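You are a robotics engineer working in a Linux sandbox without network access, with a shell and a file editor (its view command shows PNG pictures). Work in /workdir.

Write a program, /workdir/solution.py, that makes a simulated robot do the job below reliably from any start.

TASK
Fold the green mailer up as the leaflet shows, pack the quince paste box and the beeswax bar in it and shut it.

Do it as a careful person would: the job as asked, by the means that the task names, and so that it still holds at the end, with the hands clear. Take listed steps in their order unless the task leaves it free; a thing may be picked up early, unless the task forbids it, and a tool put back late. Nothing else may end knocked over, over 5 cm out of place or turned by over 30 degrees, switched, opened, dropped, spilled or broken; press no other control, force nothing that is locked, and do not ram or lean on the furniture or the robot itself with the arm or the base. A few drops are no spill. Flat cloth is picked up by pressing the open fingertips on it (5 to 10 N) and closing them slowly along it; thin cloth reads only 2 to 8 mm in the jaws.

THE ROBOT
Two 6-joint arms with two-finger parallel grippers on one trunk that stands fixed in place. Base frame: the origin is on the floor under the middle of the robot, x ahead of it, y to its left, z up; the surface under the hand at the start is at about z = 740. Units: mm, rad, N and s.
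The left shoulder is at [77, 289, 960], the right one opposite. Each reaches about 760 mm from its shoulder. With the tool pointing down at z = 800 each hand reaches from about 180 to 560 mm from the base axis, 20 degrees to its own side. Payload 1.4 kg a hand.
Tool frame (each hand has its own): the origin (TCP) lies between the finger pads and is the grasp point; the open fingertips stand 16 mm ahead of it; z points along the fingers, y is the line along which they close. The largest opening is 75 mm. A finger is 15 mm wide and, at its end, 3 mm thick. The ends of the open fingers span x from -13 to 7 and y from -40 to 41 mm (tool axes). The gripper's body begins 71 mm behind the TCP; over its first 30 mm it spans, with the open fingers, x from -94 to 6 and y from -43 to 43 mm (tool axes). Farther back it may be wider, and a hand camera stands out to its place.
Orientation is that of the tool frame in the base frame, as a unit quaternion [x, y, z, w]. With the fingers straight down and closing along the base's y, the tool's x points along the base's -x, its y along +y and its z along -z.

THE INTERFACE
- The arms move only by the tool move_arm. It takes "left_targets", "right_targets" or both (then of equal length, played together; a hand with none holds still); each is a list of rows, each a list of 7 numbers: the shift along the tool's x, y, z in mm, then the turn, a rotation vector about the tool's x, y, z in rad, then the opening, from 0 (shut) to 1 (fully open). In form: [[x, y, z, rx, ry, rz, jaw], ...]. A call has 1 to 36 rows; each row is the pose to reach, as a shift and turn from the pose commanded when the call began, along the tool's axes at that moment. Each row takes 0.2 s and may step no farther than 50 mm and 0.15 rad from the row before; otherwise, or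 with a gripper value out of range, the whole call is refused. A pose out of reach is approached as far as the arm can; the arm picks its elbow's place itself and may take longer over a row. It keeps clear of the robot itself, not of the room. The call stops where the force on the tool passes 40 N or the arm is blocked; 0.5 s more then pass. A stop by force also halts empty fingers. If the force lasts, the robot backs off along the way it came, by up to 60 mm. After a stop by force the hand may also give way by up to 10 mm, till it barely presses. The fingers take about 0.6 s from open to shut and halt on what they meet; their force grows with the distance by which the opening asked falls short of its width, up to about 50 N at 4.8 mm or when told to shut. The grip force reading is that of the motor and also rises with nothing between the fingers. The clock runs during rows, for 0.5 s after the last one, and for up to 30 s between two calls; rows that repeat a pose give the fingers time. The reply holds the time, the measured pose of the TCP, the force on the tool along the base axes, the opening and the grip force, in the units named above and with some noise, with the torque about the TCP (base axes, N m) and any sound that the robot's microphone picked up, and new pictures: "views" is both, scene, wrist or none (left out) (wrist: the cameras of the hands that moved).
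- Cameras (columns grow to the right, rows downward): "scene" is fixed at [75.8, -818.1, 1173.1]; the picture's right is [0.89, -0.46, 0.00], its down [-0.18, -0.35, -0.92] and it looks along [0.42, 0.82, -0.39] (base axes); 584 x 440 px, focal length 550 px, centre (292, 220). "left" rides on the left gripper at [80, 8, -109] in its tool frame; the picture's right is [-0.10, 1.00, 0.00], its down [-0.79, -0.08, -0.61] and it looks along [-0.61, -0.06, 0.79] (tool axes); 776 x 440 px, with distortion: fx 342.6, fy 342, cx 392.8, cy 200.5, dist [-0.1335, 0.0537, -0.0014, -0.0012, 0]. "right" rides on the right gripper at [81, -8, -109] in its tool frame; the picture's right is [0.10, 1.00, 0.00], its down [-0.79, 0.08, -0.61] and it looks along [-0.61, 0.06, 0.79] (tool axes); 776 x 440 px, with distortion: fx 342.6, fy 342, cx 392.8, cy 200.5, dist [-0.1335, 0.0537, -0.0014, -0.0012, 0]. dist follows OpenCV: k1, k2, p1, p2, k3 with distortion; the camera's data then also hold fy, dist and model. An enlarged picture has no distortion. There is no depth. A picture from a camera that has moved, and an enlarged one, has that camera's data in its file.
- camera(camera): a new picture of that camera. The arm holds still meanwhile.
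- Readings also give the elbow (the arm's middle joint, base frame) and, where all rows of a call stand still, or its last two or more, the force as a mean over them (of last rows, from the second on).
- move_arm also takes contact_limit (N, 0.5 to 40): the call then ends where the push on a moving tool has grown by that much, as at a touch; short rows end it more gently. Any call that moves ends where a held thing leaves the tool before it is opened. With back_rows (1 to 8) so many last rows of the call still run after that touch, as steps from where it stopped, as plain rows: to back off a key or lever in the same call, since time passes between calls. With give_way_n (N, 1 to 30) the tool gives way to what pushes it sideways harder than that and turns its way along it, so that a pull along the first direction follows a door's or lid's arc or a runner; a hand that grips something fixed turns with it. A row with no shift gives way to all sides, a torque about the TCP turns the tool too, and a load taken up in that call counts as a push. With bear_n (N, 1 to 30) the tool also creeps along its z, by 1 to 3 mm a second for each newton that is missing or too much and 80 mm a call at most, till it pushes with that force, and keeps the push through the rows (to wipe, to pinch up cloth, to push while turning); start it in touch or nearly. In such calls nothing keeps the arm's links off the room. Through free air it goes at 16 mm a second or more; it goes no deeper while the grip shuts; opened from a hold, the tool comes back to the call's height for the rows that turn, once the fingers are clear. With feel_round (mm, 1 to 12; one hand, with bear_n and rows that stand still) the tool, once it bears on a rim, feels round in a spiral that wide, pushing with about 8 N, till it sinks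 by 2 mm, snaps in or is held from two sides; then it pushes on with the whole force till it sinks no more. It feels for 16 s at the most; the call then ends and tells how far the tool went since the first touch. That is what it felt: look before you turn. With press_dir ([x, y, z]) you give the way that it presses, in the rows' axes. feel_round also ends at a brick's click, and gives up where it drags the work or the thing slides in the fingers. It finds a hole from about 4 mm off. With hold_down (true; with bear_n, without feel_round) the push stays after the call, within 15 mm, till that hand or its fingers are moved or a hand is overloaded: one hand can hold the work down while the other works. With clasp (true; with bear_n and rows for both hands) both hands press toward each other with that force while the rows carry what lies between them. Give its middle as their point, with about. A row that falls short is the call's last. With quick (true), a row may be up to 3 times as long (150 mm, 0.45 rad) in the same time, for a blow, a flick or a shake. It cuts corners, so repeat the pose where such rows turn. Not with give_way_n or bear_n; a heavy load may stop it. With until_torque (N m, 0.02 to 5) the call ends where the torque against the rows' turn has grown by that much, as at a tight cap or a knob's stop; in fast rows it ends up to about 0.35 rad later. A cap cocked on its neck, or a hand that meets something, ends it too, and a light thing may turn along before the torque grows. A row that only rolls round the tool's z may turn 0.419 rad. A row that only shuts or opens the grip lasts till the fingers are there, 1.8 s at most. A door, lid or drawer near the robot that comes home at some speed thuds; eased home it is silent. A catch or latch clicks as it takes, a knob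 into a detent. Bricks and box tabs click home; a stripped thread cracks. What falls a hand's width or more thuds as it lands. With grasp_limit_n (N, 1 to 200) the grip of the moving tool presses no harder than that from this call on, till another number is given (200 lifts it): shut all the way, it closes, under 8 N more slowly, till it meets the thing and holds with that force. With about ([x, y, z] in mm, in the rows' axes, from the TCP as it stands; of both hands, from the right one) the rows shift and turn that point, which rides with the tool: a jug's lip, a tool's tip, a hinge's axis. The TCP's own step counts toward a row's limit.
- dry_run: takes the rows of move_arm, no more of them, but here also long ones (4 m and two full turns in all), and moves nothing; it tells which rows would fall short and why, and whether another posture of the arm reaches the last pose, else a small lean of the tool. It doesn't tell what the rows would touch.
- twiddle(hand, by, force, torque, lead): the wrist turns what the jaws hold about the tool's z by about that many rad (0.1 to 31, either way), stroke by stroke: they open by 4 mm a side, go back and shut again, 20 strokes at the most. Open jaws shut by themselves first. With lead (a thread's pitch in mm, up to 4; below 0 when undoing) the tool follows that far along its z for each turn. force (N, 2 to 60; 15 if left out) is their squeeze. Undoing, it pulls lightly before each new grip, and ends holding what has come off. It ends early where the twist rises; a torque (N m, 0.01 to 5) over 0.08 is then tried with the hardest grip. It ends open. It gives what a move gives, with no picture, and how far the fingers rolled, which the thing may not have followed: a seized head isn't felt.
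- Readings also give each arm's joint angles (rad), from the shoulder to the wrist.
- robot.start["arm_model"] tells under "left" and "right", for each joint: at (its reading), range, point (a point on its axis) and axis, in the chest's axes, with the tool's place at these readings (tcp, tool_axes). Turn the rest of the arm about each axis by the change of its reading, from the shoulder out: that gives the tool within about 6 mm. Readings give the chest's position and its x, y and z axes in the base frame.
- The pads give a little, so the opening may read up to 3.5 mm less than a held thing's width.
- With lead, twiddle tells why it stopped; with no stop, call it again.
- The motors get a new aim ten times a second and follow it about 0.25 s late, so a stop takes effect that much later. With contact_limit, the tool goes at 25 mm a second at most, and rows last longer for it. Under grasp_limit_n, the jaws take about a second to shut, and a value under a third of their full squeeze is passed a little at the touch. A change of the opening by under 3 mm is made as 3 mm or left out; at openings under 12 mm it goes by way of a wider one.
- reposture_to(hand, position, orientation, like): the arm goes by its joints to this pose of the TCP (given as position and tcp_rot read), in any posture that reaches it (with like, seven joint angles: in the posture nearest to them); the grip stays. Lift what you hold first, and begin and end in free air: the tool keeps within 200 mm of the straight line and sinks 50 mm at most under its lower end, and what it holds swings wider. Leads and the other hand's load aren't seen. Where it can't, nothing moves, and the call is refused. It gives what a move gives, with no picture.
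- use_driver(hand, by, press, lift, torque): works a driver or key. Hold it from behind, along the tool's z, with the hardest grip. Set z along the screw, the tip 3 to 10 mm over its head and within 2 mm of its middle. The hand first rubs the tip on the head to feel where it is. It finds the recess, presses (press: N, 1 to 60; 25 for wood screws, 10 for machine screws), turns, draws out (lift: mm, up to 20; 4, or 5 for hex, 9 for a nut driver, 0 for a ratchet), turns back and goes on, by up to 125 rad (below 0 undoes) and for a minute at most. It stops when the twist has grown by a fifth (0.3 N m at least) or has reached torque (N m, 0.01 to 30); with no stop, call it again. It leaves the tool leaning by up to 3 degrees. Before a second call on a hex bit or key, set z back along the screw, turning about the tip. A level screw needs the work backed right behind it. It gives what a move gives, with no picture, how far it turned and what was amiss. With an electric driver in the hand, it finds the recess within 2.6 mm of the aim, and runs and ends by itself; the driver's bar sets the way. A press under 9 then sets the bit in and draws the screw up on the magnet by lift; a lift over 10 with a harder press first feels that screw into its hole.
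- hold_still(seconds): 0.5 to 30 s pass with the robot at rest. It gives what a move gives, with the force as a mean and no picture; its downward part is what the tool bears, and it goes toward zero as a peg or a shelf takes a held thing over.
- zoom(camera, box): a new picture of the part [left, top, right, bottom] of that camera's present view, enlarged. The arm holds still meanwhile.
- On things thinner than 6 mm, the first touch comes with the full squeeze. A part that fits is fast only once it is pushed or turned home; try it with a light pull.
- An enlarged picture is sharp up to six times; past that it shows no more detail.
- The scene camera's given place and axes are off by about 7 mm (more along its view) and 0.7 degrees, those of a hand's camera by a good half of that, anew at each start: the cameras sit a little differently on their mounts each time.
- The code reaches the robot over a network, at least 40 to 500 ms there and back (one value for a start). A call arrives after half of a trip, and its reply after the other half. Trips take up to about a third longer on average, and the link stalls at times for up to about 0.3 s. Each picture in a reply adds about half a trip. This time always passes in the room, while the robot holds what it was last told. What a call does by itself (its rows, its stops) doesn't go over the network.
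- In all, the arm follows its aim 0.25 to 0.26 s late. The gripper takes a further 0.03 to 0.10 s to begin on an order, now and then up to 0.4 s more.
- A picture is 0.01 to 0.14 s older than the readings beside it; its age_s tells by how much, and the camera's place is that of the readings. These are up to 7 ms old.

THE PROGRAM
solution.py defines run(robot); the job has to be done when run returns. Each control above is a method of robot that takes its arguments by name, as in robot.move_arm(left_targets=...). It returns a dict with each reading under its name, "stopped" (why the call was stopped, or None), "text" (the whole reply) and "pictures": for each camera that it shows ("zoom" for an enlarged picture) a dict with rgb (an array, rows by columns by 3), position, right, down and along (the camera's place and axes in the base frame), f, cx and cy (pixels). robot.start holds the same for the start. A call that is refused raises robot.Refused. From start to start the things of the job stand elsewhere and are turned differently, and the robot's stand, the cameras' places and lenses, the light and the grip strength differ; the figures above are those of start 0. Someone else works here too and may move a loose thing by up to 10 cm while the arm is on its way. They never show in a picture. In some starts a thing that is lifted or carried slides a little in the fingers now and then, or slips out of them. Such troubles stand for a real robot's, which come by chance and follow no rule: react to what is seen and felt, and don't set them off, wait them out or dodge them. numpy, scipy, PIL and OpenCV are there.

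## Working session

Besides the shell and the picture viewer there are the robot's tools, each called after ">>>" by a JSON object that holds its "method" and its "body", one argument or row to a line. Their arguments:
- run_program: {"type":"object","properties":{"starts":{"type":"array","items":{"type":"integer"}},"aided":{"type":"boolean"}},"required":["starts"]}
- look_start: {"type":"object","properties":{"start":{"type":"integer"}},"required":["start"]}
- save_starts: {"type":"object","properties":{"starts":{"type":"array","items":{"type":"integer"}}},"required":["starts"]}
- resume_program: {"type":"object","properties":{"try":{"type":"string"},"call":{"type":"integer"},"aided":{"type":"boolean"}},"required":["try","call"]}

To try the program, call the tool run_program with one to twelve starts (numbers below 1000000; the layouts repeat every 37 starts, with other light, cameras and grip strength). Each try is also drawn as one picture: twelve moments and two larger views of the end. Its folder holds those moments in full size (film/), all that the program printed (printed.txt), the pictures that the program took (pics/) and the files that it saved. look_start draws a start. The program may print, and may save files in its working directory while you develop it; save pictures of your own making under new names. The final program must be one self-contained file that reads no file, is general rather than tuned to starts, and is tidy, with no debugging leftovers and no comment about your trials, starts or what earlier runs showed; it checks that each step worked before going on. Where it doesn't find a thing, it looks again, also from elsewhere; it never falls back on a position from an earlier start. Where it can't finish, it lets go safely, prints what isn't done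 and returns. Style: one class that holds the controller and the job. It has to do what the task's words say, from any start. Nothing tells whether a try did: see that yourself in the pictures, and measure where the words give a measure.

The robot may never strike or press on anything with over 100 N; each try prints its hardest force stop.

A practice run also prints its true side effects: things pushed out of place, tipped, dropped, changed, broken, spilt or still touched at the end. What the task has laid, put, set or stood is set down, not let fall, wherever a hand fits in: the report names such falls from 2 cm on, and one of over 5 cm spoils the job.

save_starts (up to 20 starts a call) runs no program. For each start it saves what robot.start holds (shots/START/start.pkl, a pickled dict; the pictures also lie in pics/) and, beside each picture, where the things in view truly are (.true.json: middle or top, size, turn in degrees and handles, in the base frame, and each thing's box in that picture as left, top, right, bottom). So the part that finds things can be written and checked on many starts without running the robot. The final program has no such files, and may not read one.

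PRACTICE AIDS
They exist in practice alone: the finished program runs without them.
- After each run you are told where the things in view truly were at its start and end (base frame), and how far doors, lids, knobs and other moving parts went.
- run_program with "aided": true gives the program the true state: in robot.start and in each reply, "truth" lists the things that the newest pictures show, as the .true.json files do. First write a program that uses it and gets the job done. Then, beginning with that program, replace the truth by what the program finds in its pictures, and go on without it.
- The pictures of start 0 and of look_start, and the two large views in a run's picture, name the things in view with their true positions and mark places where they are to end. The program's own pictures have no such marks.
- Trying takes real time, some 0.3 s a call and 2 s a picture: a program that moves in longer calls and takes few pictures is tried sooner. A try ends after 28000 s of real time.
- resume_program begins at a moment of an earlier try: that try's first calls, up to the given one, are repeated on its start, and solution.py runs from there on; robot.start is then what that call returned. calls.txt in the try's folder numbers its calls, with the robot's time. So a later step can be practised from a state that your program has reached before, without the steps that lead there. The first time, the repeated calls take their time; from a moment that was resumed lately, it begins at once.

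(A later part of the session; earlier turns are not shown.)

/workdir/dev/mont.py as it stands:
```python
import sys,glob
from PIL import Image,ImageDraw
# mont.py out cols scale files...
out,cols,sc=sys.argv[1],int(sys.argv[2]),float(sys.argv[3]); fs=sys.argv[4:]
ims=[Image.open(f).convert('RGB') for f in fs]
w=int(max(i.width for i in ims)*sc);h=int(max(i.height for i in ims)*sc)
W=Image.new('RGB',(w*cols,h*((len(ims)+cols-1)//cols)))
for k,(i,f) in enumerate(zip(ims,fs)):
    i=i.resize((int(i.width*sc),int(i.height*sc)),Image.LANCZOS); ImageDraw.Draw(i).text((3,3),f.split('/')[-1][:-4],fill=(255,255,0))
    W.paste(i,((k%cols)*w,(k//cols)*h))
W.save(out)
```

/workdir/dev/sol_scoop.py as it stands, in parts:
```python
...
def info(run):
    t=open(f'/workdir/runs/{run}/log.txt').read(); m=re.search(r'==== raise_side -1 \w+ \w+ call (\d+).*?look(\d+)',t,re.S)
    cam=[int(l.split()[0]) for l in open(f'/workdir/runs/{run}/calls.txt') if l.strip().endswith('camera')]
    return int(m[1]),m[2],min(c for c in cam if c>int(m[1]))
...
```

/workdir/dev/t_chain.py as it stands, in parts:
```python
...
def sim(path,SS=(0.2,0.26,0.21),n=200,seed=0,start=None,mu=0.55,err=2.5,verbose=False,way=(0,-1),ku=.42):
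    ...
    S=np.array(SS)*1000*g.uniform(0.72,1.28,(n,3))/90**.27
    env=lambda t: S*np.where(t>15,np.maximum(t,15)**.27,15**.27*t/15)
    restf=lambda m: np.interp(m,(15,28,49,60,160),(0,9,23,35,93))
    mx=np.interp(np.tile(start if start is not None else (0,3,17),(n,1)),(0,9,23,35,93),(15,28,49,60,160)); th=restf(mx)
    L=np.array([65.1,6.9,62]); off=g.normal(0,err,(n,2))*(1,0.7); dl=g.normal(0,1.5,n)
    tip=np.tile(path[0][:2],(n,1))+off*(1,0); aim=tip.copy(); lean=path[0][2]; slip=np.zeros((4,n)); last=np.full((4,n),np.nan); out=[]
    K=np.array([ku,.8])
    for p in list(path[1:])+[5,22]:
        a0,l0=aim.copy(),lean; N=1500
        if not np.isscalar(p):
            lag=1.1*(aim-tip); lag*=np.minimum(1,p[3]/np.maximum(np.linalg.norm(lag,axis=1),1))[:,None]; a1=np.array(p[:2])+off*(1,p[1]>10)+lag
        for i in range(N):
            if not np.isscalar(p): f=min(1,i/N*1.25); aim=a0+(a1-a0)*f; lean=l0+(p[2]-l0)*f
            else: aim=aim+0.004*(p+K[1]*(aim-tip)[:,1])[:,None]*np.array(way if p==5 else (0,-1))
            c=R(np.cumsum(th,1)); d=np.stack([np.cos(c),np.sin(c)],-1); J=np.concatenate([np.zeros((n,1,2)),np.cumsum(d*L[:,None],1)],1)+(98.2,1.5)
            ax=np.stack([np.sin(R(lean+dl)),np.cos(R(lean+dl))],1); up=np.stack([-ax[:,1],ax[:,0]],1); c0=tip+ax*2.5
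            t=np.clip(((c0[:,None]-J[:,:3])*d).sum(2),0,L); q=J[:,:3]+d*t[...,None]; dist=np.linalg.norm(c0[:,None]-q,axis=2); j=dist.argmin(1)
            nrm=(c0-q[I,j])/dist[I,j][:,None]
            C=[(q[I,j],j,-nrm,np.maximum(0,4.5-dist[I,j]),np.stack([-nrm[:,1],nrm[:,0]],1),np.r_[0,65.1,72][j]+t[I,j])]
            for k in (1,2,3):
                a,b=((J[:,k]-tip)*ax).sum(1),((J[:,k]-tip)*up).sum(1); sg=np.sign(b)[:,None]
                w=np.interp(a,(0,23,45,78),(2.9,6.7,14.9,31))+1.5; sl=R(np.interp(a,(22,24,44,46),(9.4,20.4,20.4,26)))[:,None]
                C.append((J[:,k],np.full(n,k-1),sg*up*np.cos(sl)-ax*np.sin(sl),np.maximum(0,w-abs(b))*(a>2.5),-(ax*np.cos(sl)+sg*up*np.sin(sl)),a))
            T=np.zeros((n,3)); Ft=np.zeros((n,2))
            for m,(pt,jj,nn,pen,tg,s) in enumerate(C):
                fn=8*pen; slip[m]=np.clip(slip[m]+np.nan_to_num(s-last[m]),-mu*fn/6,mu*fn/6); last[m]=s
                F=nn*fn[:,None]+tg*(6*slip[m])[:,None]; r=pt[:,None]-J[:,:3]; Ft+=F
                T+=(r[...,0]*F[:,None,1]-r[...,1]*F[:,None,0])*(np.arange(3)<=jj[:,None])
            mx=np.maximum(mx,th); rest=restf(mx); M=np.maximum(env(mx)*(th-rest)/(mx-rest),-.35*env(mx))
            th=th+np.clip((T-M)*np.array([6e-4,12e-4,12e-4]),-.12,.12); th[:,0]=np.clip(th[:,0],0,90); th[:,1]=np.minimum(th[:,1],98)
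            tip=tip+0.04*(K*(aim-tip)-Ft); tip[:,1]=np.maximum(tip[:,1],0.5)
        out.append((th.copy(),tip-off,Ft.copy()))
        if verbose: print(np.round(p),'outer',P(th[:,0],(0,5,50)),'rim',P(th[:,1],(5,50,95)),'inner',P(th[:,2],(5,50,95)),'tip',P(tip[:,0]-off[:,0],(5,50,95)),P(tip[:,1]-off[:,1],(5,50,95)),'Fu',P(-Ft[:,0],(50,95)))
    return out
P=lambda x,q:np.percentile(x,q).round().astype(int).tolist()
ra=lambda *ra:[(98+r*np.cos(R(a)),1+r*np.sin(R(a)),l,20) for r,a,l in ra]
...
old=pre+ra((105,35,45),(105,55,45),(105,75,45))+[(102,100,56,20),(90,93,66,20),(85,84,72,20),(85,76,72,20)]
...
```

View /workdir/pics/m.png

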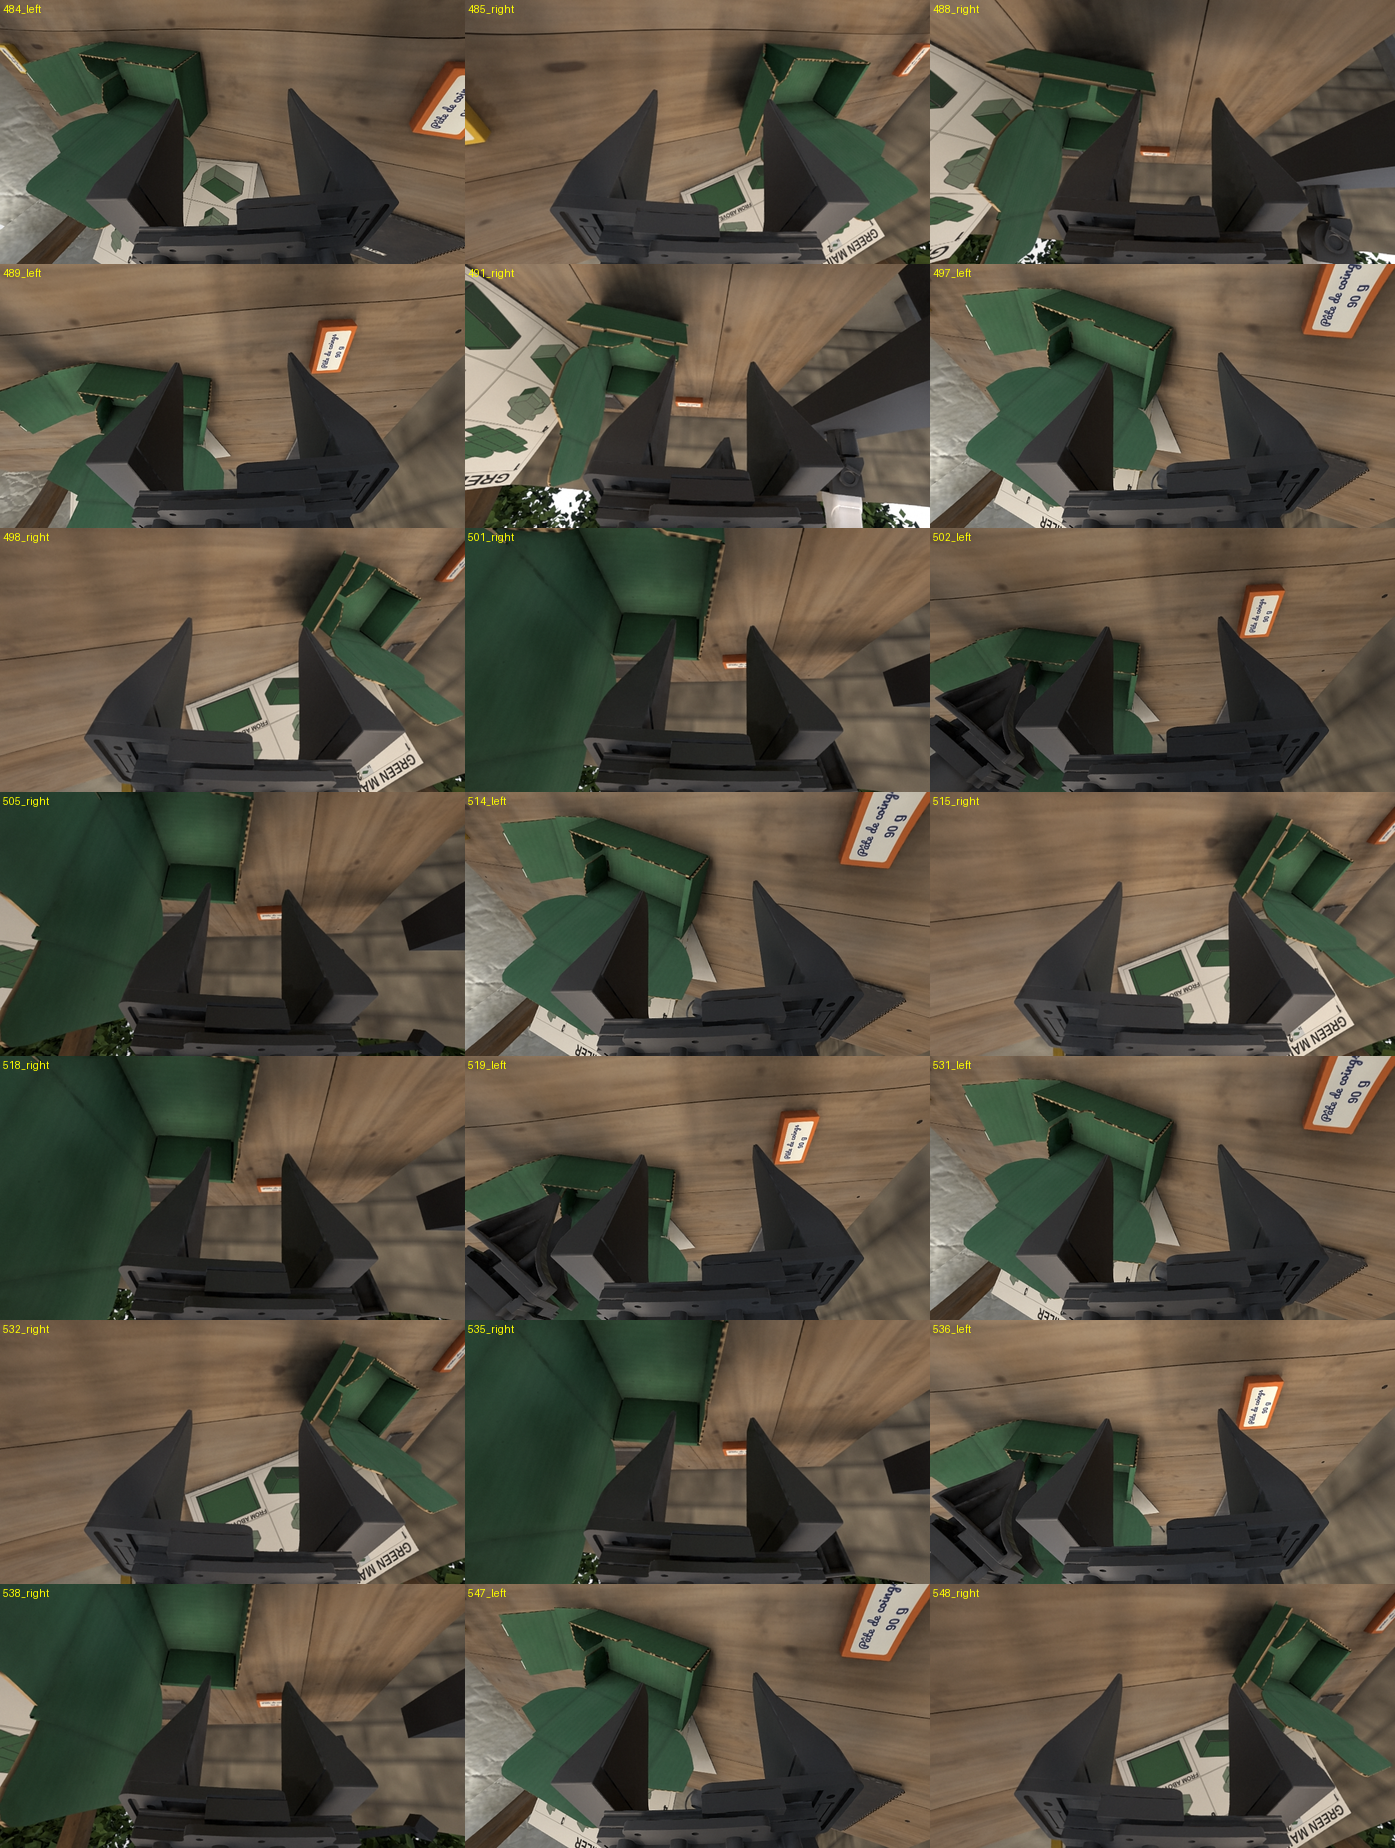

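>>> {"method": "save_starts", "body": {
  "starts": [69,71,60,62]
}}

```text
shots/69: start.pkl, pics/000_scene.true.json, pics/000_right.true.json, pics/000_left.true.json
shots/71: start.pkl, pics/000_scene.true.json, pics/000_right.true.json, pics/000_left.true.json
shots/60: start.pkl, pics/000_scene.true.json, pics/000_right.true.json, pics/000_left.true.json
shots/62: start.pkl, pics/000_scene.true.json, pics/000_right.true.json, pics/000_left.true.json
```

```bash
cd /workdir; for s in 60 62 71 57 58 59 61 63 64 65 66; do echo "== $s"; awk '$4=="hold_still"{printf "[H%s@%d] ", $1,$2} $4=="camera"{printf "%s ", $1}' runs/092_start$s/calls.txt | cut -c150-1100; echo; done
```

```text
== 60
92@278] [H202@293] 205 220 221 [H236@342] [H246@356] 249 264 265 287 294 [H318@466] 327 351 352 354 355 368 [H392@575] 401 405 406 408 409 412 413 416 417 431 432 434 435 452 [H476@690] 485 489 490 492 493 496 497 500 501 506 507 510 511 513 519 520 523 524 526 541 542 544 545 562 [H586@846] 595 619 620 623 624 638 639 641 648 649 651 652 661 664 665 667 674 675 677 678 687 690 691 694 695 704 722 723 725 726 734 [H745@1054] 754 755 757 758 766 [H777@1097] 786 787 790 791 805 806 813 [H832@1183] [H834@1190] 837 838 

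== 62
@397] [H219@416] 222 237 238 260 267 287 288 290 291 308 324 348 349 351 352 355 356 359 360 374 375 377 378 395 411 431 432 434 435 452 468 [H492@940] 501 525 526 528 529 542 562 563 565 566 569 570 573 574 588 589 591 592 609 [H633@1202] 642 666 667 669 676 677 679 680 689 692 693 695 702 703 705 706 715 718 719 722 723 732 753 754 757 758 772 773 775 776 784 [H795@1484] 804 805 807 808 816 [H827@1541] 836 837 844 [H866@1623] [H868@1632] 871 872 

== 71
 211 212 [H227@383] [H237@400] 240 255 256 278 285 [H309@527] 318 322 323 325 326 348 355 [H379@650] 388 412 413 415 416 433 [H457@780] 466 490 491 494 495 509 510 512 519 520 522 523 532 535 536 538 545 546 548 549 558 561 562 565 566 575 593 594 596 597 605 [H616@1027] 625 626 628 629 637 [H648@1077] 657 658 661 662 676 677 684 [H703@1175] [H705@1183] 708 709 

== 57
@317] [H219@332] 222 237 238 260 267 [H295@450] 304 328 329 331 332 345 [H369@562] 378 402 403 406 407 421 422 424 431 432 434 435 444 447 448 450 457 458 460 461 470 473 474 477 478 487 505 506 508 509 517 [H528@778] 537 538 540 541 549 [H560@822] 569 570 573 574 588 589 596 [H615@910] [H617@918] 620 621 

== 58
H198@337] 201 220 221 [H236@394] [H246@410] 249 264 265 287 294 [H318@531] 327 354 355 357 358 371 [H395@656] 404 428 429 432 433 447 448 450 457 458 460 461 470 473 474 476 483 484 486 487 496 499 500 503 504 513 531 532 534 535 543 [H554@889] 563 564 566 567 575 [H586@935] 595 596 603 [H625@1007] [H627@1015] 630 631 

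== 59
2@323] [H222@338] 225 240 241 263 270 [H294@455] 303 327 328 330 331 344 [H368@571] 377 401 402 405 406 420 421 423 430 431 433 434 443 446 447 449 456 457 459 460 469 472 473 476 477 486 504 505 507 508 516 [H527@793] 536 537 539 540 548 [H559@838] 568 569 572 573 587 588 595 [H617@932] [H619@940] 622 623 

== 61
@359] [H223@375] 226 241 242 264 275 [H299@506] 308 332 333 335 336 353 [H377@636] 386 410 411 414 415 429 430 432 439 440 442 443 452 455 456 458 466 468 475 476 478 479 488 491 492 495 496 505 523 524 526 527 535 [H546@896] 555 556 558 559 567 [H578@945] 587 588 595 [H617@1021] [H619@1029] 622 623 

== 63
@303] [H219@317] 222 237 238 260 267 [H291@426] 300 333 334 336 337 350 [H374@541] 383 407 408 411 412 426 427 429 436 437 439 440 449 452 453 455 462 463 465 466 475 478 479 482 483 492 510 511 513 514 522 [H533@747] 542 543 545 546 554 [H565@790] 574 575 582 [H604@855] [H606@863] 609 610 

== 64
@367] [H219@383] 222 237 238 260 271 [H295@520] 304 328 329 331 332 345 [H369@648] 378 402 403 406 407 421 422 424 431 432 434 435 444 447 448 450 457 458 460 461 470 473 474 477 478 487 505 506 508 509 517 [H528@901] 537 538 540 541 549 [H560@953] 569 570 573 574 588 589 596 [H615@1054] [H617@1062] 620 621 

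== 65
03 [H218@344] [H228@360] 231 246 247 269 276 [H300@480] 309 333 334 336 337 350 [H374@596] 383 407 408 411 412 426 427 429 432 433 435 442 443 445 446 455 458 459 461 468 469 471 472 481 484 485 488 489 498 516 517 520 521 535 536 538 539 547 [H558@856] 567 568 570 571 579 [H590@902] 599 600 607 [H629@972] [H631@980] 634 635 

== 66
@320] [H219@335] 222 237 238 260 267 [H291@448] 300 324 325 327 328 341 [H365@560] 374 398 399 402 403 417 418 420 427 428 430 431 440 443 444 446 453 454 456 457 466 469 470 473 474 483 501 502 504 505 513 [H524@779] 533 534 536 537 545 [H556@823] 565 566 573 [H595@891] [H597@898] 600 601 
```

```bash
cd /workdir; cat > dev/pic_of.py <<'E'
"""pic_of.py RUN call... -> montage of the pictures taken at these calls"""
import sys,glob,os
run=sys.argv[1]; L=[l.split() for l in open(f'/workdir/runs/{run}/calls.txt')]
cams=[int(l[0]) for l in L if l[3] in('camera','zoom')]
fs=sorted(f for f in glob.glob(f'/workdir/runs/{run}/pics/*.png') if not os.path.basename(f).startswith('000'))
assert len(cams)==len(fs),(len(cams),len(fs))
print(' '.join(fs[cams.index(int(c))] for c in sys.argv[2:]))
E
python3 dev/mont.py pics/m.png 3 0.6 $(python3 dev/pic_of.py 092_start60 368 401 405 452 485 489) $(python3 dev/pic_of.py 092_start71 285 318 322) $(python3 dev/pic_of.py 092_start62 267 287 288 324 348 349 395 411 431 542 562 563)
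```

```text
(no output)
```

View /workdir/pics/m.png

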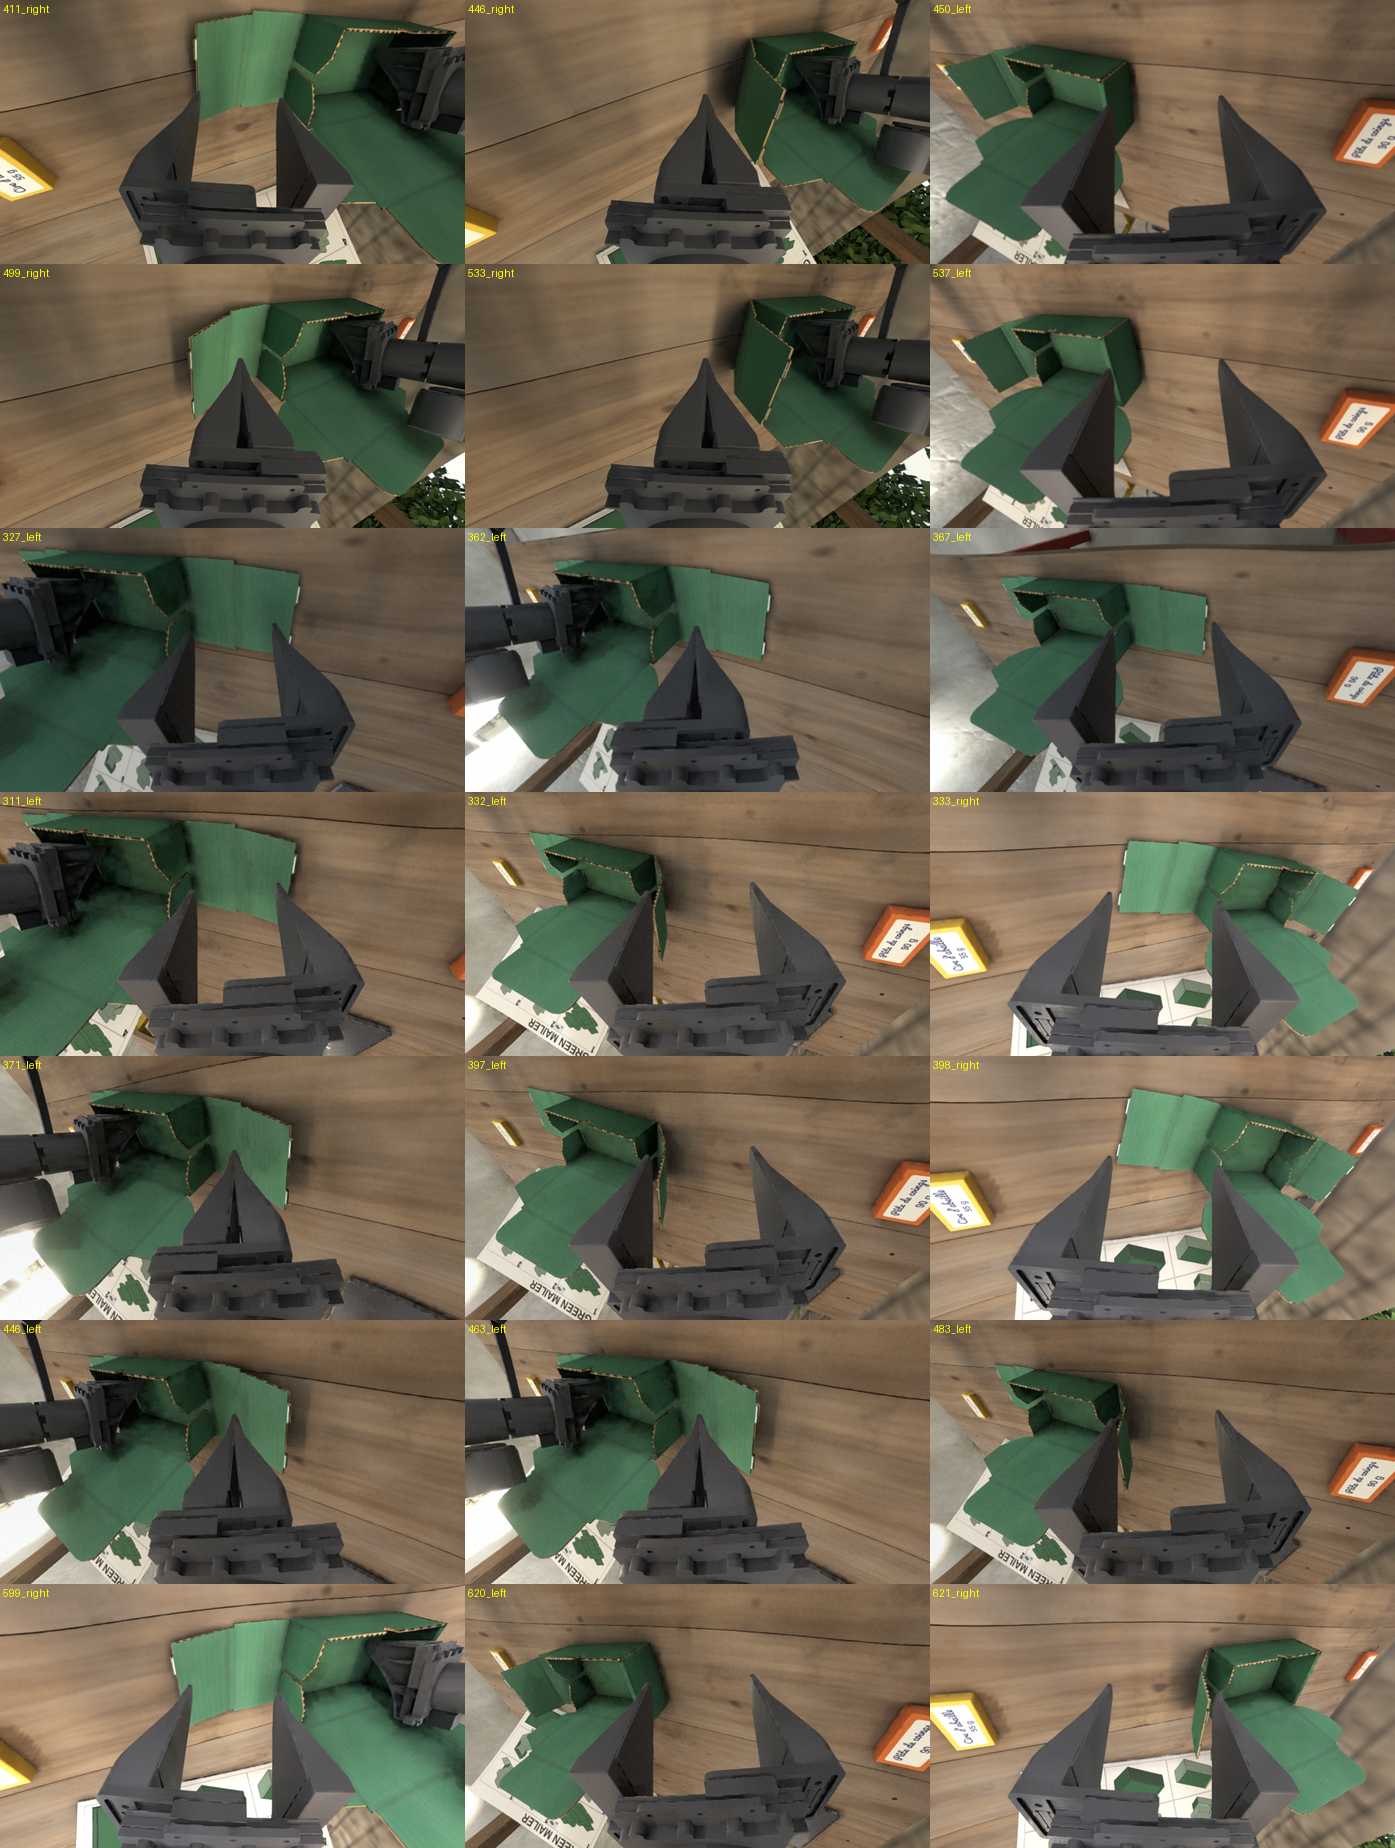

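```bash
cd /workdir; python3 - <<'E'
s=open('dev/t_chain.py').read()
s=s.replace("a0,l0=aim.copy(),lean; N=1500","a0,l0=aim.copy(),lean; N=1100; Mx=np.zeros(n); Fx=np.zeros(n)")
s=s.replace("T=np.zeros((n,3)); Ft=np.zeros((n,2))","T=np.zeros((n,3)); Ft=np.zeros((n,2)); Mt=np.zeros(n)")
s=s.replace("r=pt[:,None]-J[:,:3]; Ft+=F","r=pt[:,None]-J[:,:3]; Ft+=F; Mt+=(pt[:,0]+101)*F[:,1]-pt[:,1]*F[:,0]")
s=s.replace("            mx=np.maximum(mx,th); rest","            Mx=np.maximum(Mx,Mt); Fx=np.maximum(Fx,-Ft[:,0]+0.4*Ft[:,1])\n            mx=np.maximum(mx,th); rest")
s=s.replace("out.append((th.copy(),tip-off,Ft.copy()))","out.append((th.copy(),tip-off,Ft.copy(),Mx/1000,Fx))")
open('dev/t_chain.py','w').write(s)
E
cat > /tmp/c3.py <<'E'
import sys; sys.path.insert(0,'/workdir/dev')
from t_chain import *
one=pre+[(186,63,50,20),(155,93,55,20),(200,62,58,20),(171,34,60,20),(145,33,60,20),(125,51,62,20),(100,58,64,20)]
def second(r,lim=20): 
    return [(140,48,58,0),(98+r*.74,r*.67,50,0),(98+r*.36,r*.94,54,20),(104,r,60,20),(91,r-2,66,lim),(81,r-10,70,lim),(76,r-17,72,0)]
alts={'old':old,'cur':one+[(88,68,66,0),(77,85,68,0),(73,81,72,0)],
      'c':one+[(96,66,66,0),(92,79,68,0),(83,86,68,0),(76,82,72,0)],
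      'r90':one+second(90),'r96':one+second(96),'r102':one+second(102),'r96open':one+second(96,0)}
ku=float(sys.argv[1])
for k in sys.argv[2:] or alts:
    out=sim(alts[k],(0.2,0.22,0.17),ku=ku,n=150)
    M=np.max([o[3] for o in out[3:-2]],0); F=np.max([o[4] for o in out[3:-2]],0)
    print(ku,k,'bad',(out[-1][0][:,0]<78).mean().round(3),'outer before press',P(out[-3][0][:,0],(2,10,50)),'M',np.percentile(M,(50,95)).round(2),'F',P(F,(50,95)),'rim',P(out[-1][0][:,1],(5,50)),'inner',P(out[-1][0][:,2],(50,95)),'tip u',P(out[-1][1][:,0],(5,50,95)),flush=True)
E
time (python3 /tmp/c3.py 0.45 > /tmp/a1 & python3 /tmp/c3.py 1.3 > /tmp/a2; wait); cat /tmp/a1 /tmp/a2
```

```text
0.45 old bad 0.887 outer before press [56, 57, 61] M [0.25 0.71] F [2, 3] rim [20, 69] inner [80, 146] tip u [81, 94, 102]
0.45 cur bad 0.0 outer before press [90, 90, 90] M [1.25 1.47] F [8, 11] rim [32, 58] inner [41, 66] tip u [73, 75, 80]
0.45 c bad 0.0 outer before press [90, 90, 90] M [1.13 1.39] F [6, 8] rim [31, 57] inner [43, 68] tip u [75, 78, 81]
0.45 r90 bad 0.227 outer before press [82, 84, 90] M [1.13 1.39] F [6, 8] rim [25, 58] inner [47, 81] tip u [74, 79, 87]
0.45 r96 bad 0.567 outer before press [79, 80, 87] M [1.13 1.39] F [6, 8] rim [23, 58] inner [54, 90] tip u [76, 84, 90]
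0.45 r102 bad 0.68 outer before press [76, 78, 84] M [1.13 1.39] F [6, 8] rim [22, 57] inner [58, 98] tip u [76, 88, 93]
0.45 r96open bad 0.533 outer before press [79, 81, 87] M [1.13 1.39] F [6, 8] rim [23, 57] inner [54, 90] tip u [76, 83, 90]
1.3 old bad 0.887 outer before press [56, 58, 61] M [0.19 0.39] F [3, 3] rim [23, 67] inner [68, 132] tip u [84, 90, 94]
1.3 cur bad 0.027 outer before press [90, 90, 90] M [4.3 5.7] F [30, 42] rim [3, 48] inner [33, 71] tip u [73, 74, 99]
1.3 c bad 0.0 outer before press [90, 90, 90] M [1.28 2.19] F [9, 17] rim [27, 58] inner [47, 74] tip u [76, 77, 78]
1.3 r90 bad 0.027 outer before press [84, 87, 90] M [1.12 1.33] F [6, 9] rim [25, 59] inner [45, 78] tip u [76, 77, 79]
1.3 r96 bad 0.3 outer before press [80, 82, 88] M [1.12 1.33] F [6, 9] rim [23, 55] inner [53, 84] tip u [76, 78, 80]
1.3 r102 bad 0.633 outer before press [77, 79, 84] M [1.12 1.33] F [6, 9] rim [22, 54] inner [57, 90] tip u [76, 79, 81]
1.3 r96open bad 0.307 outer before press [80, 82, 88] M [1.12 1.33] F [6, 9] rim [23, 55] inner [53, 84] tip u [76, 78, 80]
real	3m53.816s
user	7m30.386s
sys	0m0.121s
```

```bash
cd /workdir; cat dev/t_raise.py; for r in 073 074 075 088; do python3 dev/t_raise.py "${r}_*"; done 2>&1 | cut -c1-170
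```

```text
import sys,glob,re
for f in sorted(sum((glob.glob(f'/workdir/runs/{p}/log.txt') for p in sys.argv[1:]),[])):
    a={}; out=[]; stage=None
    for l in open(f):
        if l.startswith('  #') or '|' in l:
            for k,v in re.findall(r'(\w+)=(-?\d+)',l.split('|')[-1]): a[k]=int(v)
        if l.startswith('==== raise_side'): S='LR'[l.split()[2]=='1']; stage='pry'
        g=lambda: '/'.join(str(a.get(S+k,0)) for k in 'ori')
        if stage=='pry' and 'look' in l: out.append(f' | {S} pry {g()}'); stage='up'
        if l.startswith('  #') and ' raise_side' in l: out.append('up '+g())
        if l.startswith('==== roll_side'): out.append('>'+g())
    print(f.split('/')[-2].replace('start',''),*out)
073_0  | L pry 0/0/6 up 90/21/24 >52/58/24  | R pry 0/0/7 up 90/23/30 >52/58/26
073_1  | L pry 0/0/7 up 90/22/30 >52/57/23  | R pry 0/0/16 up 90/14/41 >52/58/22
073_10  | L pry 0/0/12 up 90/37/36 >52/58/25 >52/57/48  | R pry 8/4/4 up 90/37/14 >52/58/25
073_11  | L pry 0/0/0 up 0/0/2  | L pry 0/0/19 up 90/23/44 >50/54/27  | R pry 0/0/18 up 90/21/44 >52/57/25
073_13  | L pry 0/0/13 up 90/31/38 >52/58/24  | R pry 0/0/18 up 90/21/46 >52/58/24
073_5  | L pry 0/0/15 up 90/30/42 >51/57/24  | R pry 0/0/19 up 89/34/49 >52/57/24 >52/54/52
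073_6  | L pry 0/0/15 up 90/28/41 >52/58/23  | R pry 2/3/18 up 90/26/44 >49/58/23
073_8  | L pry 0/2/17 up 90/26/41 >50/57/24  | R pry 0/6/15 up 90/30/37 >52/58/22
074_12  | L pry 0/0/15 up 90/26/42 >52/58/22  | R pry 2/2/17 up 90/15/36 >52/58/24
074_14  | L pry 0/0/12 up 90/19/35 >51/58/27  | R pry 0/0/13 up 90/29/38 >52/58/22
074_15  | L pry 7/7/2 up 90/32/12 >52/58/26  | R pry 0/0/21 up 81/16/88 >50/54/40
074_16
074_17  | L pry 0/0/12 up 90/36/36 >51/58/22 >46/58/46  | R pry 6/5/6 up 90/34/18 >52/58/25
074_18  | L pry 0/0/6 up 90/22/30 >52/58/26  | R pry 0/0/13 up 90/42/39 >49/58/23
074_19  | L pry 0/0/13 up 90/22/37 >48/57/23  | R pry 3/7/7 up 90/46/20 >52/58/24
074_2  | L pry 0/0/6 up 90/25/30 >52/58/30  | R pry 0/0/13 up 88/64/32 >48/58/24
074_3  | L pry 0/0/12 up 90/28/39 >52/58/24  | R pry 0/0/16 up 90/28/45 >52/58/22
074_42  | L pry 0/0/6 up 90/18/30 >52/58/26 >52/58/46  | R pry 0/0/16 up 90/26/44 >52/58/22
074_7  | L pry 0/0/13 up 90/31/38 >52/58/24  | R pry 25/15/15 up 85/-15/-57 >5/5/27 >10/-21/9 >10/-21/9 >12/-21/9 >12/-21/9
074_9  | L pry 0/0/0 up 90/24/18 >52/58/26  | R pry 8/5/14 up 90/23/33 >52/58/24
075_16  | L pry 0/0/14 up 90/21/39 >51/56/26  | R pry 2/3/17 up 90/27/42 >52/57/22
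075_17  | L pry 0/0/13 up 90/31/38 >52/58/23  | R pry 0/0/12 up 90/20/38 >52/58/23
075_37  | L pry 0/0/15 up 90/26/41 >52/57/25  | R pry 4/4/10 up 90/28/27 >52/58/24
075_38  | L pry 0/0/12 up 90/29/36 >52/58/22  | R pry 9/2/2 up 90/35/12 >52/58/23
075_41  | L pry 0/0/6 up 90/22/25 >52/55/26  | R pry 0/2/19 up 90/20/43 >52/57/23
075_43  | L pry 0/0/8 up 90/14/23 >52/58/29  | R pry 0/0/16 up 90/25/43 >50/57/23
075_45  | L pry 0/0/7 up 90/16/23 >52/57/29  | R pry 0/3/18 up 90/20/41 >52/58/24
075_47  | L pry 0/0/8 up 90/26/33 >52/58/28  | R pry 0/7/13 up 90/37/33 >52/58/23
075_48  | L pry 0/0/7 up 90/34/28 >52/58/24 >52/58/56  | R pry 8/3/3 up 90/36/13 >52/58/22
075_50  | L pry 0/0/8 up 90/15/30 >52/58/27  | R pry 0/2/19 up 90/21/46 >52/58/23
075_53  | L pry 0/0/7 up 90/13/19 >52/58/30  | R pry 0/0/15 up 90/28/41 >52/58/23
075_7  | L pry 0/0/7 up 90/39/23 >52/58/26  | R pry 0/0/17 up 90/26/46 >52/58/24
088_32  | L pry 0/0/0 up 0/0/0  | L pry 8/12/7 up 90/34/17 >52/56/27  | R pry 0/3/18 up 90/27/44 >52/57/23
088_34  | L pry 0/0/15 up 90/19/40 >51/55/25 >52/55/49  | R pry 0/3/19 up 73/19/93 >40/47/51
```

```bash
cd /workdir; cat > /tmp/c4.py <<'E'
import sys; sys.path.insert(0,'/workdir/dev')
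from t_chain import *
def single(r,r0=None,end=76):
    r0=r0 or r
    return pre+ra((r0+5,30,55),((r0+r)/2,50,58),(r,70,60))+[(104,r,62,20),(91,r-2,66,20),(82,r-9,70,20),(end,r-16,72,0)]
alts={'old':old,'s100':single(100),'s94':single(94),'s88':single(88),'s94b':single(94,84),'old_in':old[:-2]+[(80,87,72,20),(76,80,72,0)]}
ku=float(sys.argv[1]); SS=eval(sys.argv[2])
for k in sys.argv[3:] or alts:
    out=sim(alts[k],SS,ku=ku,n=150,start=(0,3,17))
    M=np.max([o[3] for o in out[3:-2]],0); F=np.max([o[4] for o in out[3:-2]],0)
    print(ku,SS,k,'bad',(out[-1][0][:,0]<78).mean().round(3),'before press',P(out[-2][0][:,0],(2,10,50)),P(out[-2][0][:,1],(5,50,95)),P(out[-2][0][:,2],(5,50,95)),'M',np.percentile(M,(50,95)).round(2),'F',P(F,(50,95)),'rim',P(out[-1][0][:,1],(5,50)),'inner',P(out[-1][0][:,2],(50,95)),'tip u',P(out[-1][1][:,0],(5,50,95)),flush=True)
E
time (python3 /tmp/c4.py 1.0 "(0.2,0.26,0.21)" > /tmp/a1 & python3 /tmp/c4.py 1.0 "(0.2,0.30,0.27)" > /tmp/a2; wait); cat /tmp/a1 /tmp/a2
```

```text
1.0 (0.2, 0.26, 0.21) old bad 0.627 before press [55, 57, 64] [12, 26, 73] [26, 44, 97] M [0.18 0.57] F [3, 3] rim [19, 59] inner [57, 124] tip u [82, 91, 95]
1.0 (0.2, 0.26, 0.21) s100 bad 0.613 before press [65, 68, 78] [14, 20, 56] [30, 38, 77] M [0.19 0.27] F [3, 4] rim [22, 56] inner [57, 99] tip u [76, 82, 87]
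1.0 (0.2, 0.26, 0.21) s94 bad 0.5 before press [69, 72, 85] [16, 23, 55] [30, 37, 74] M [0.19 0.23] F [3, 4] rim [23, 56] inner [52, 92] tip u [75, 79, 85]
1.0 (0.2, 0.26, 0.21) s88 bad 0.26 before press [75, 78, 90] [16, 26, 52] [28, 34, 70] M [0.19 0.24] F [4, 5] rim [25, 57] inner [42, 83] tip u [75, 77, 83]
1.0 (0.2, 0.26, 0.21) s94b bad 0.167 before press [80, 84, 90] [15, 20, 35] [30, 34, 52] M [0.32 0.42] F [4, 5] rim [25, 55] inner [51, 80] tip u [75, 77, 81]
1.0 (0.2, 0.26, 0.21) old_in bad 0.627 before press [63, 65, 73] [15, 22, 62] [31, 40, 85] M [0.18 0.57] F [3, 3] rim [22, 58] inner [56, 102] tip u [75, 84, 88]
1.0 (0.2, 0.3, 0.27) old bad 0.32 before press [58, 60, 90] [11, 18, 71] [24, 28, 81] M [0.19 1.13] F [3, 6] rim [16, 52] inner [40, 89] tip u [80, 84, 94]
1.0 (0.2, 0.3, 0.27) s100 bad 0.26 before press [70, 75, 90] [13, 17, 46] [28, 32, 54] M [0.21 0.27] F [3, 4] rim [26, 57] inner [48, 79] tip u [75, 76, 84]
1.0 (0.2, 0.3, 0.27) s94 bad 0.173 before press [76, 81, 90] [15, 19, 42] [28, 32, 45] M [0.21 0.26] F [3, 4] rim [26, 58] inner [43, 72] tip u [74, 76, 82]
1.0 (0.2, 0.3, 0.27) s88 bad 0.027 before press [83, 90, 90] [16, 23, 36] [27, 30, 39] M [0.22 0.27] F [4, 5] rim [31, 57] inner [37, 63] tip u [74, 76, 79]
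1.0 (0.2, 0.3, 0.27) s94b bad 0.027 before press [88, 90, 90] [14, 18, 28] [28, 31, 37] M [0.39 0.47] F [4, 4] rim [27, 57] inner [46, 74] tip u [74, 76, 78]
1.0 (0.2, 0.3, 0.27) old_in bad 0.32 before press [66, 69, 90] [14, 18, 58] [28, 33, 64] M [0.19 1.13] F [3, 6] rim [26, 58] inner [47, 81] tip u [74, 76, 86]
real	1m56.300s
user	3m48.651s
sys	0m0.076s
```

```bash
cd /workdir; cat > /tmp/c5.py <<'E'
import sys; sys.path.insert(0,'/workdir/dev')
from t_chain import *
def path(r,r0,lim=20,l=(55,58,60,62)):
    return pre+ra((r0+5,30,l[0]),((r0+r)/2,50,l[1]),(r,70,l[2]))+[(104,r,l[3],20),(91,r-2,66,20),(82,(r+77)/2,70,lim),(77,77,72,lim)]
alts={'91/84':path(91,84),'91/84o':path(91,84,0),'91/78':path(91,78),'83/76':path(83,76),'99/92':path(99,92),'91/84low':path(91,84,l=(50,52,55,60))}
ku=float(sys.argv[1]); SS=eval(sys.argv[2])
for k in sys.argv[3:] or alts:
    out=sim(alts[k],SS,ku=ku,n=150,start=(0,3,17))
    M=np.max([o[3] for o in out[3:-2]],0); F=np.max([o[4] for o in out[3:-2]],0)
    print(ku,SS,k,'bad',(out[-1][0][:,0]<78).mean().round(3),'before press',P(out[-2][0][:,0],(2,10,50)),P(out[-2][0][:,1],(5,50,95)),P(out[-2][0][:,2],(5,50,95)),'z',P(out[-2][1][:,1],(2,50)),'M',np.percentile(M,(50,95)).round(2),'F',P(F,(50,95)),'rim',P(out[-1][0][:,1],(5,50)),'tip u',P(out[-1][1][:,0],(5,50,95)),flush=True)
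E
time (python3 /tmp/c5.py 1.0 "(0.2,0.26,0.21)" > /tmp/a1 & python3 /tmp/c5.py 1.0 "(0.2,0.30,0.27)" > /tmp/a2; wait); cat /tmp/a1 /tmp/a2
```

```text
1.0 (0.2, 0.26, 0.21) 91/84 bad 0.147 before press [79, 81, 90] [15, 31, 51] [29, 35, 70] z [77, 82] M [0.21 0.34] F [4, 5] rim [23, 57] tip u [72, 74, 80]
1.0 (0.2, 0.26, 0.21) 91/84o bad 0.173 before press [79, 84, 90] [14, 20, 35] [29, 34, 52] z [82, 87] M [0.21 0.34] F [4, 5] rim [25, 55] tip u [76, 78, 82]
1.0 (0.2, 0.26, 0.21) 91/78 bad 0.007 before press [84, 88, 90] [14, 29, 42] [29, 34, 57] z [79, 83] M [0.44 0.51] F [4, 5] rim [23, 57] tip u [72, 74, 78]
1.0 (0.2, 0.26, 0.21) 83/76 bad 0.0 before press [90, 90, 90] [22, 36, 46] [29, 35, 54] z [78, 80] M [0.25 0.41] F [8, 10] rim [30, 61] tip u [68, 71, 74]
1.0 (0.2, 0.26, 0.21) 99/92 bad 0.487 before press [70, 72, 82] [15, 30, 62] [31, 42, 84] z [73, 79] M [0.2  0.33] F [3, 4] rim [20, 57] tip u [75, 79, 84]
1.0 (0.2, 0.26, 0.21) 91/84low bad 0.147 before press [78, 81, 90] [15, 31, 52] [30, 35, 70] z [77, 82] M [0.21 0.82] F [4, 5] rim [23, 57] tip u [72, 74, 80]
1.0 (0.2, 0.3, 0.27) 91/84 bad 0.013 before press [86, 90, 90] [16, 29, 41] [27, 32, 47] z [80, 84] M [0.25 0.37] F [4, 6] rim [29, 60] tip u [71, 73, 76]
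1.0 (0.2, 0.3, 0.27) 91/84o bad 0.013 before press [90, 90, 90] [14, 17, 27] [27, 31, 37] z [85, 87] M [0.25 0.37] F [4, 5] rim [28, 57] tip u [75, 77, 79]
1.0 (0.2, 0.3, 0.27) 91/78 bad 0.0 before press [89, 90, 90] [15, 28, 40] [28, 32, 45] z [81, 85] M [0.48 0.55] F [4, 5] rim [27, 60] tip u [71, 73, 76]
1.0 (0.2, 0.3, 0.27) 83/76 bad 0.0 before press [90, 90, 90] [22, 35, 46] [28, 33, 45] z [79, 82] M [0.29 0.47] F [9, 12] rim [34, 62] tip u [66, 70, 73]
1.0 (0.2, 0.3, 0.27) 99/92 bad 0.167 before press [73, 77, 90] [14, 25, 55] [28, 32, 57] z [77, 86] M [0.25 0.37] F [3, 4] rim [24, 60] tip u [73, 75, 82]
1.0 (0.2, 0.3, 0.27) 91/84low bad 0.013 before press [86, 90, 90] [16, 29, 42] [27, 32, 47] z [80, 84] M [0.35 1.06] F [4, 6] rim [30, 60] tip u [71, 73, 76]
real	2m1.485s
user	3m58.517s
sys	0m0.112s
```

```bash
cd /workdir; cat > /tmp/c6.py <<'E'
import sys; sys.path.insert(0,'/workdir/dev')
from t_chain import *
def path(r,r0,lim=20,l=(55,58,60,62)):
    return pre+ra((r0+5,30,l[0]),((r0+r)/2,50,l[1]),(r,70,l[2]))+[(104,r,l[3],20),(91,r-2,66,20),(82,(r+77)/2,70,lim),(77,77,72,lim)]
sim(path(91,float(sys.argv[1])),(0.2,0.26,0.21),ku=1.0,n=150,verbose=True)
E
python3 /tmp/c6.py 84 > /tmp/a1 & python3 /tmp/c6.py 78 > /tmp/a2; wait; cat /tmp/a1 /tmp/a2
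```

```text
[212   1  45   0] outer [0, 0, 1] rim [3, 5, 6] inner [18, 19, 21] tip [212, 213, 213] [-2, 1, 4] Fu [1, 1]
[212  42  45   0] outer [8, 9, 10] rim [6, 7, 9] inner [21, 23, 25] tip [212, 212, 213] [41, 41, 41] Fu [0, 1]
[175.  45.  55.  20.] outer [17, 19, 22] rim [7, 10, 15] inner [22, 26, 32] tip [177, 178, 179] [46, 46, 47] Fu [3, 4]
[154.  68.  58.  20.] outer [34, 37, 43] rim [7, 11, 19] inner [22, 26, 37] tip [154, 155, 155] [69, 70, 71] Fu [4, 5]
[129.  87.  60.  20.] outer [53, 57, 63] rim [6, 10, 19] inner [21, 25, 36] tip [127, 128, 128] [85, 86, 87] Fu [3, 4]
[104  91  62  20] outer [68, 72, 79] rim [6, 10, 18] inner [21, 25, 37] tip [103, 103, 104] [90, 92, 93] Fu [2, 3]
[91 89 66 20] outer [73, 77, 87] rim [8, 11, 23] inner [22, 27, 43] tip [90, 90, 92] [90, 91, 92] Fu [2, 3]
[82. 84. 70. 20.] outer [76, 79, 90] rim [13, 17, 37] inner [28, 33, 54] tip [81, 83, 85] [84, 87, 88] Fu [3, 6]
[77 77 72 20] outer [78, 79, 90] rim [18, 34, 54] inner [33, 39, 73] tip [75, 76, 77] [76, 79, 82] Fu [2, 6]
5 outer [78, 80, 90] rim [15, 31, 51] inner [29, 35, 70] tip [75, 77, 79] [77, 82, 85] Fu [3, 6]
22 outer [71, 74, 88] rim [23, 57, 84] inner [27, 44, 80] tip [72, 74, 80] [65, 70, 74] Fu [1, 5]
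[212   1  45   0] outer [0, 0, 1] rim [3, 5, 6] inner [18, 19, 21] tip [212, 213, 213] [-2, 1, 4] Fu [1, 1]
[212  42  45   0] outer [8, 9, 10] rim [6, 7, 9] inner [21, 23, 25] tip [212, 212, 213] [41, 41, 41] Fu [0, 1]
[170.  42.  55.  20.] outer [19, 22, 25] rim [6, 9, 14] inner [21, 24, 31] tip [172, 173, 174] [43, 43, 44] Fu [3, 5]
[152.  66.  58.  20.] outer [39, 42, 46] rim [6, 9, 14] inner [20, 23, 32] tip [152, 152, 152] [66, 67, 68] Fu [3, 5]
[129.  87.  60.  20.] outer [60, 62, 65] rim [6, 8, 11] inner [20, 22, 27] tip [127, 128, 128] [83, 84, 86] Fu [2, 3]
[104  91  62  20] outer [75, 78, 80] rim [7, 8, 11] inner [21, 22, 26] tip [103, 104, 104] [91, 92, 92] Fu [2, 3]
[91 89 66 20] outer [82, 85, 88] rim [8, 10, 13] inner [22, 24, 28] tip [91, 91, 92] [91, 91, 92] Fu [2, 3]
[82. 84. 70. 20.] outer [85, 88, 90] rim [12, 16, 21] inner [28, 32, 37] tip [81, 82, 85] [87, 88, 89] Fu [3, 6]
[77 77 72 20] outer [83, 86, 90] rim [18, 32, 44] inner [34, 39, 60] tip [74, 76, 77] [79, 80, 83] Fu [1, 6]
5 outer [84, 87, 90] rim [14, 29, 42] inner [29, 34, 57] tip [76, 77, 78] [80, 83, 86] Fu [3, 6]
22 outer [78, 81, 87] rim [23, 57, 81] inner [27, 45, 78] tip [72, 74, 78] [66, 70, 74] Fu [1, 3]
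```

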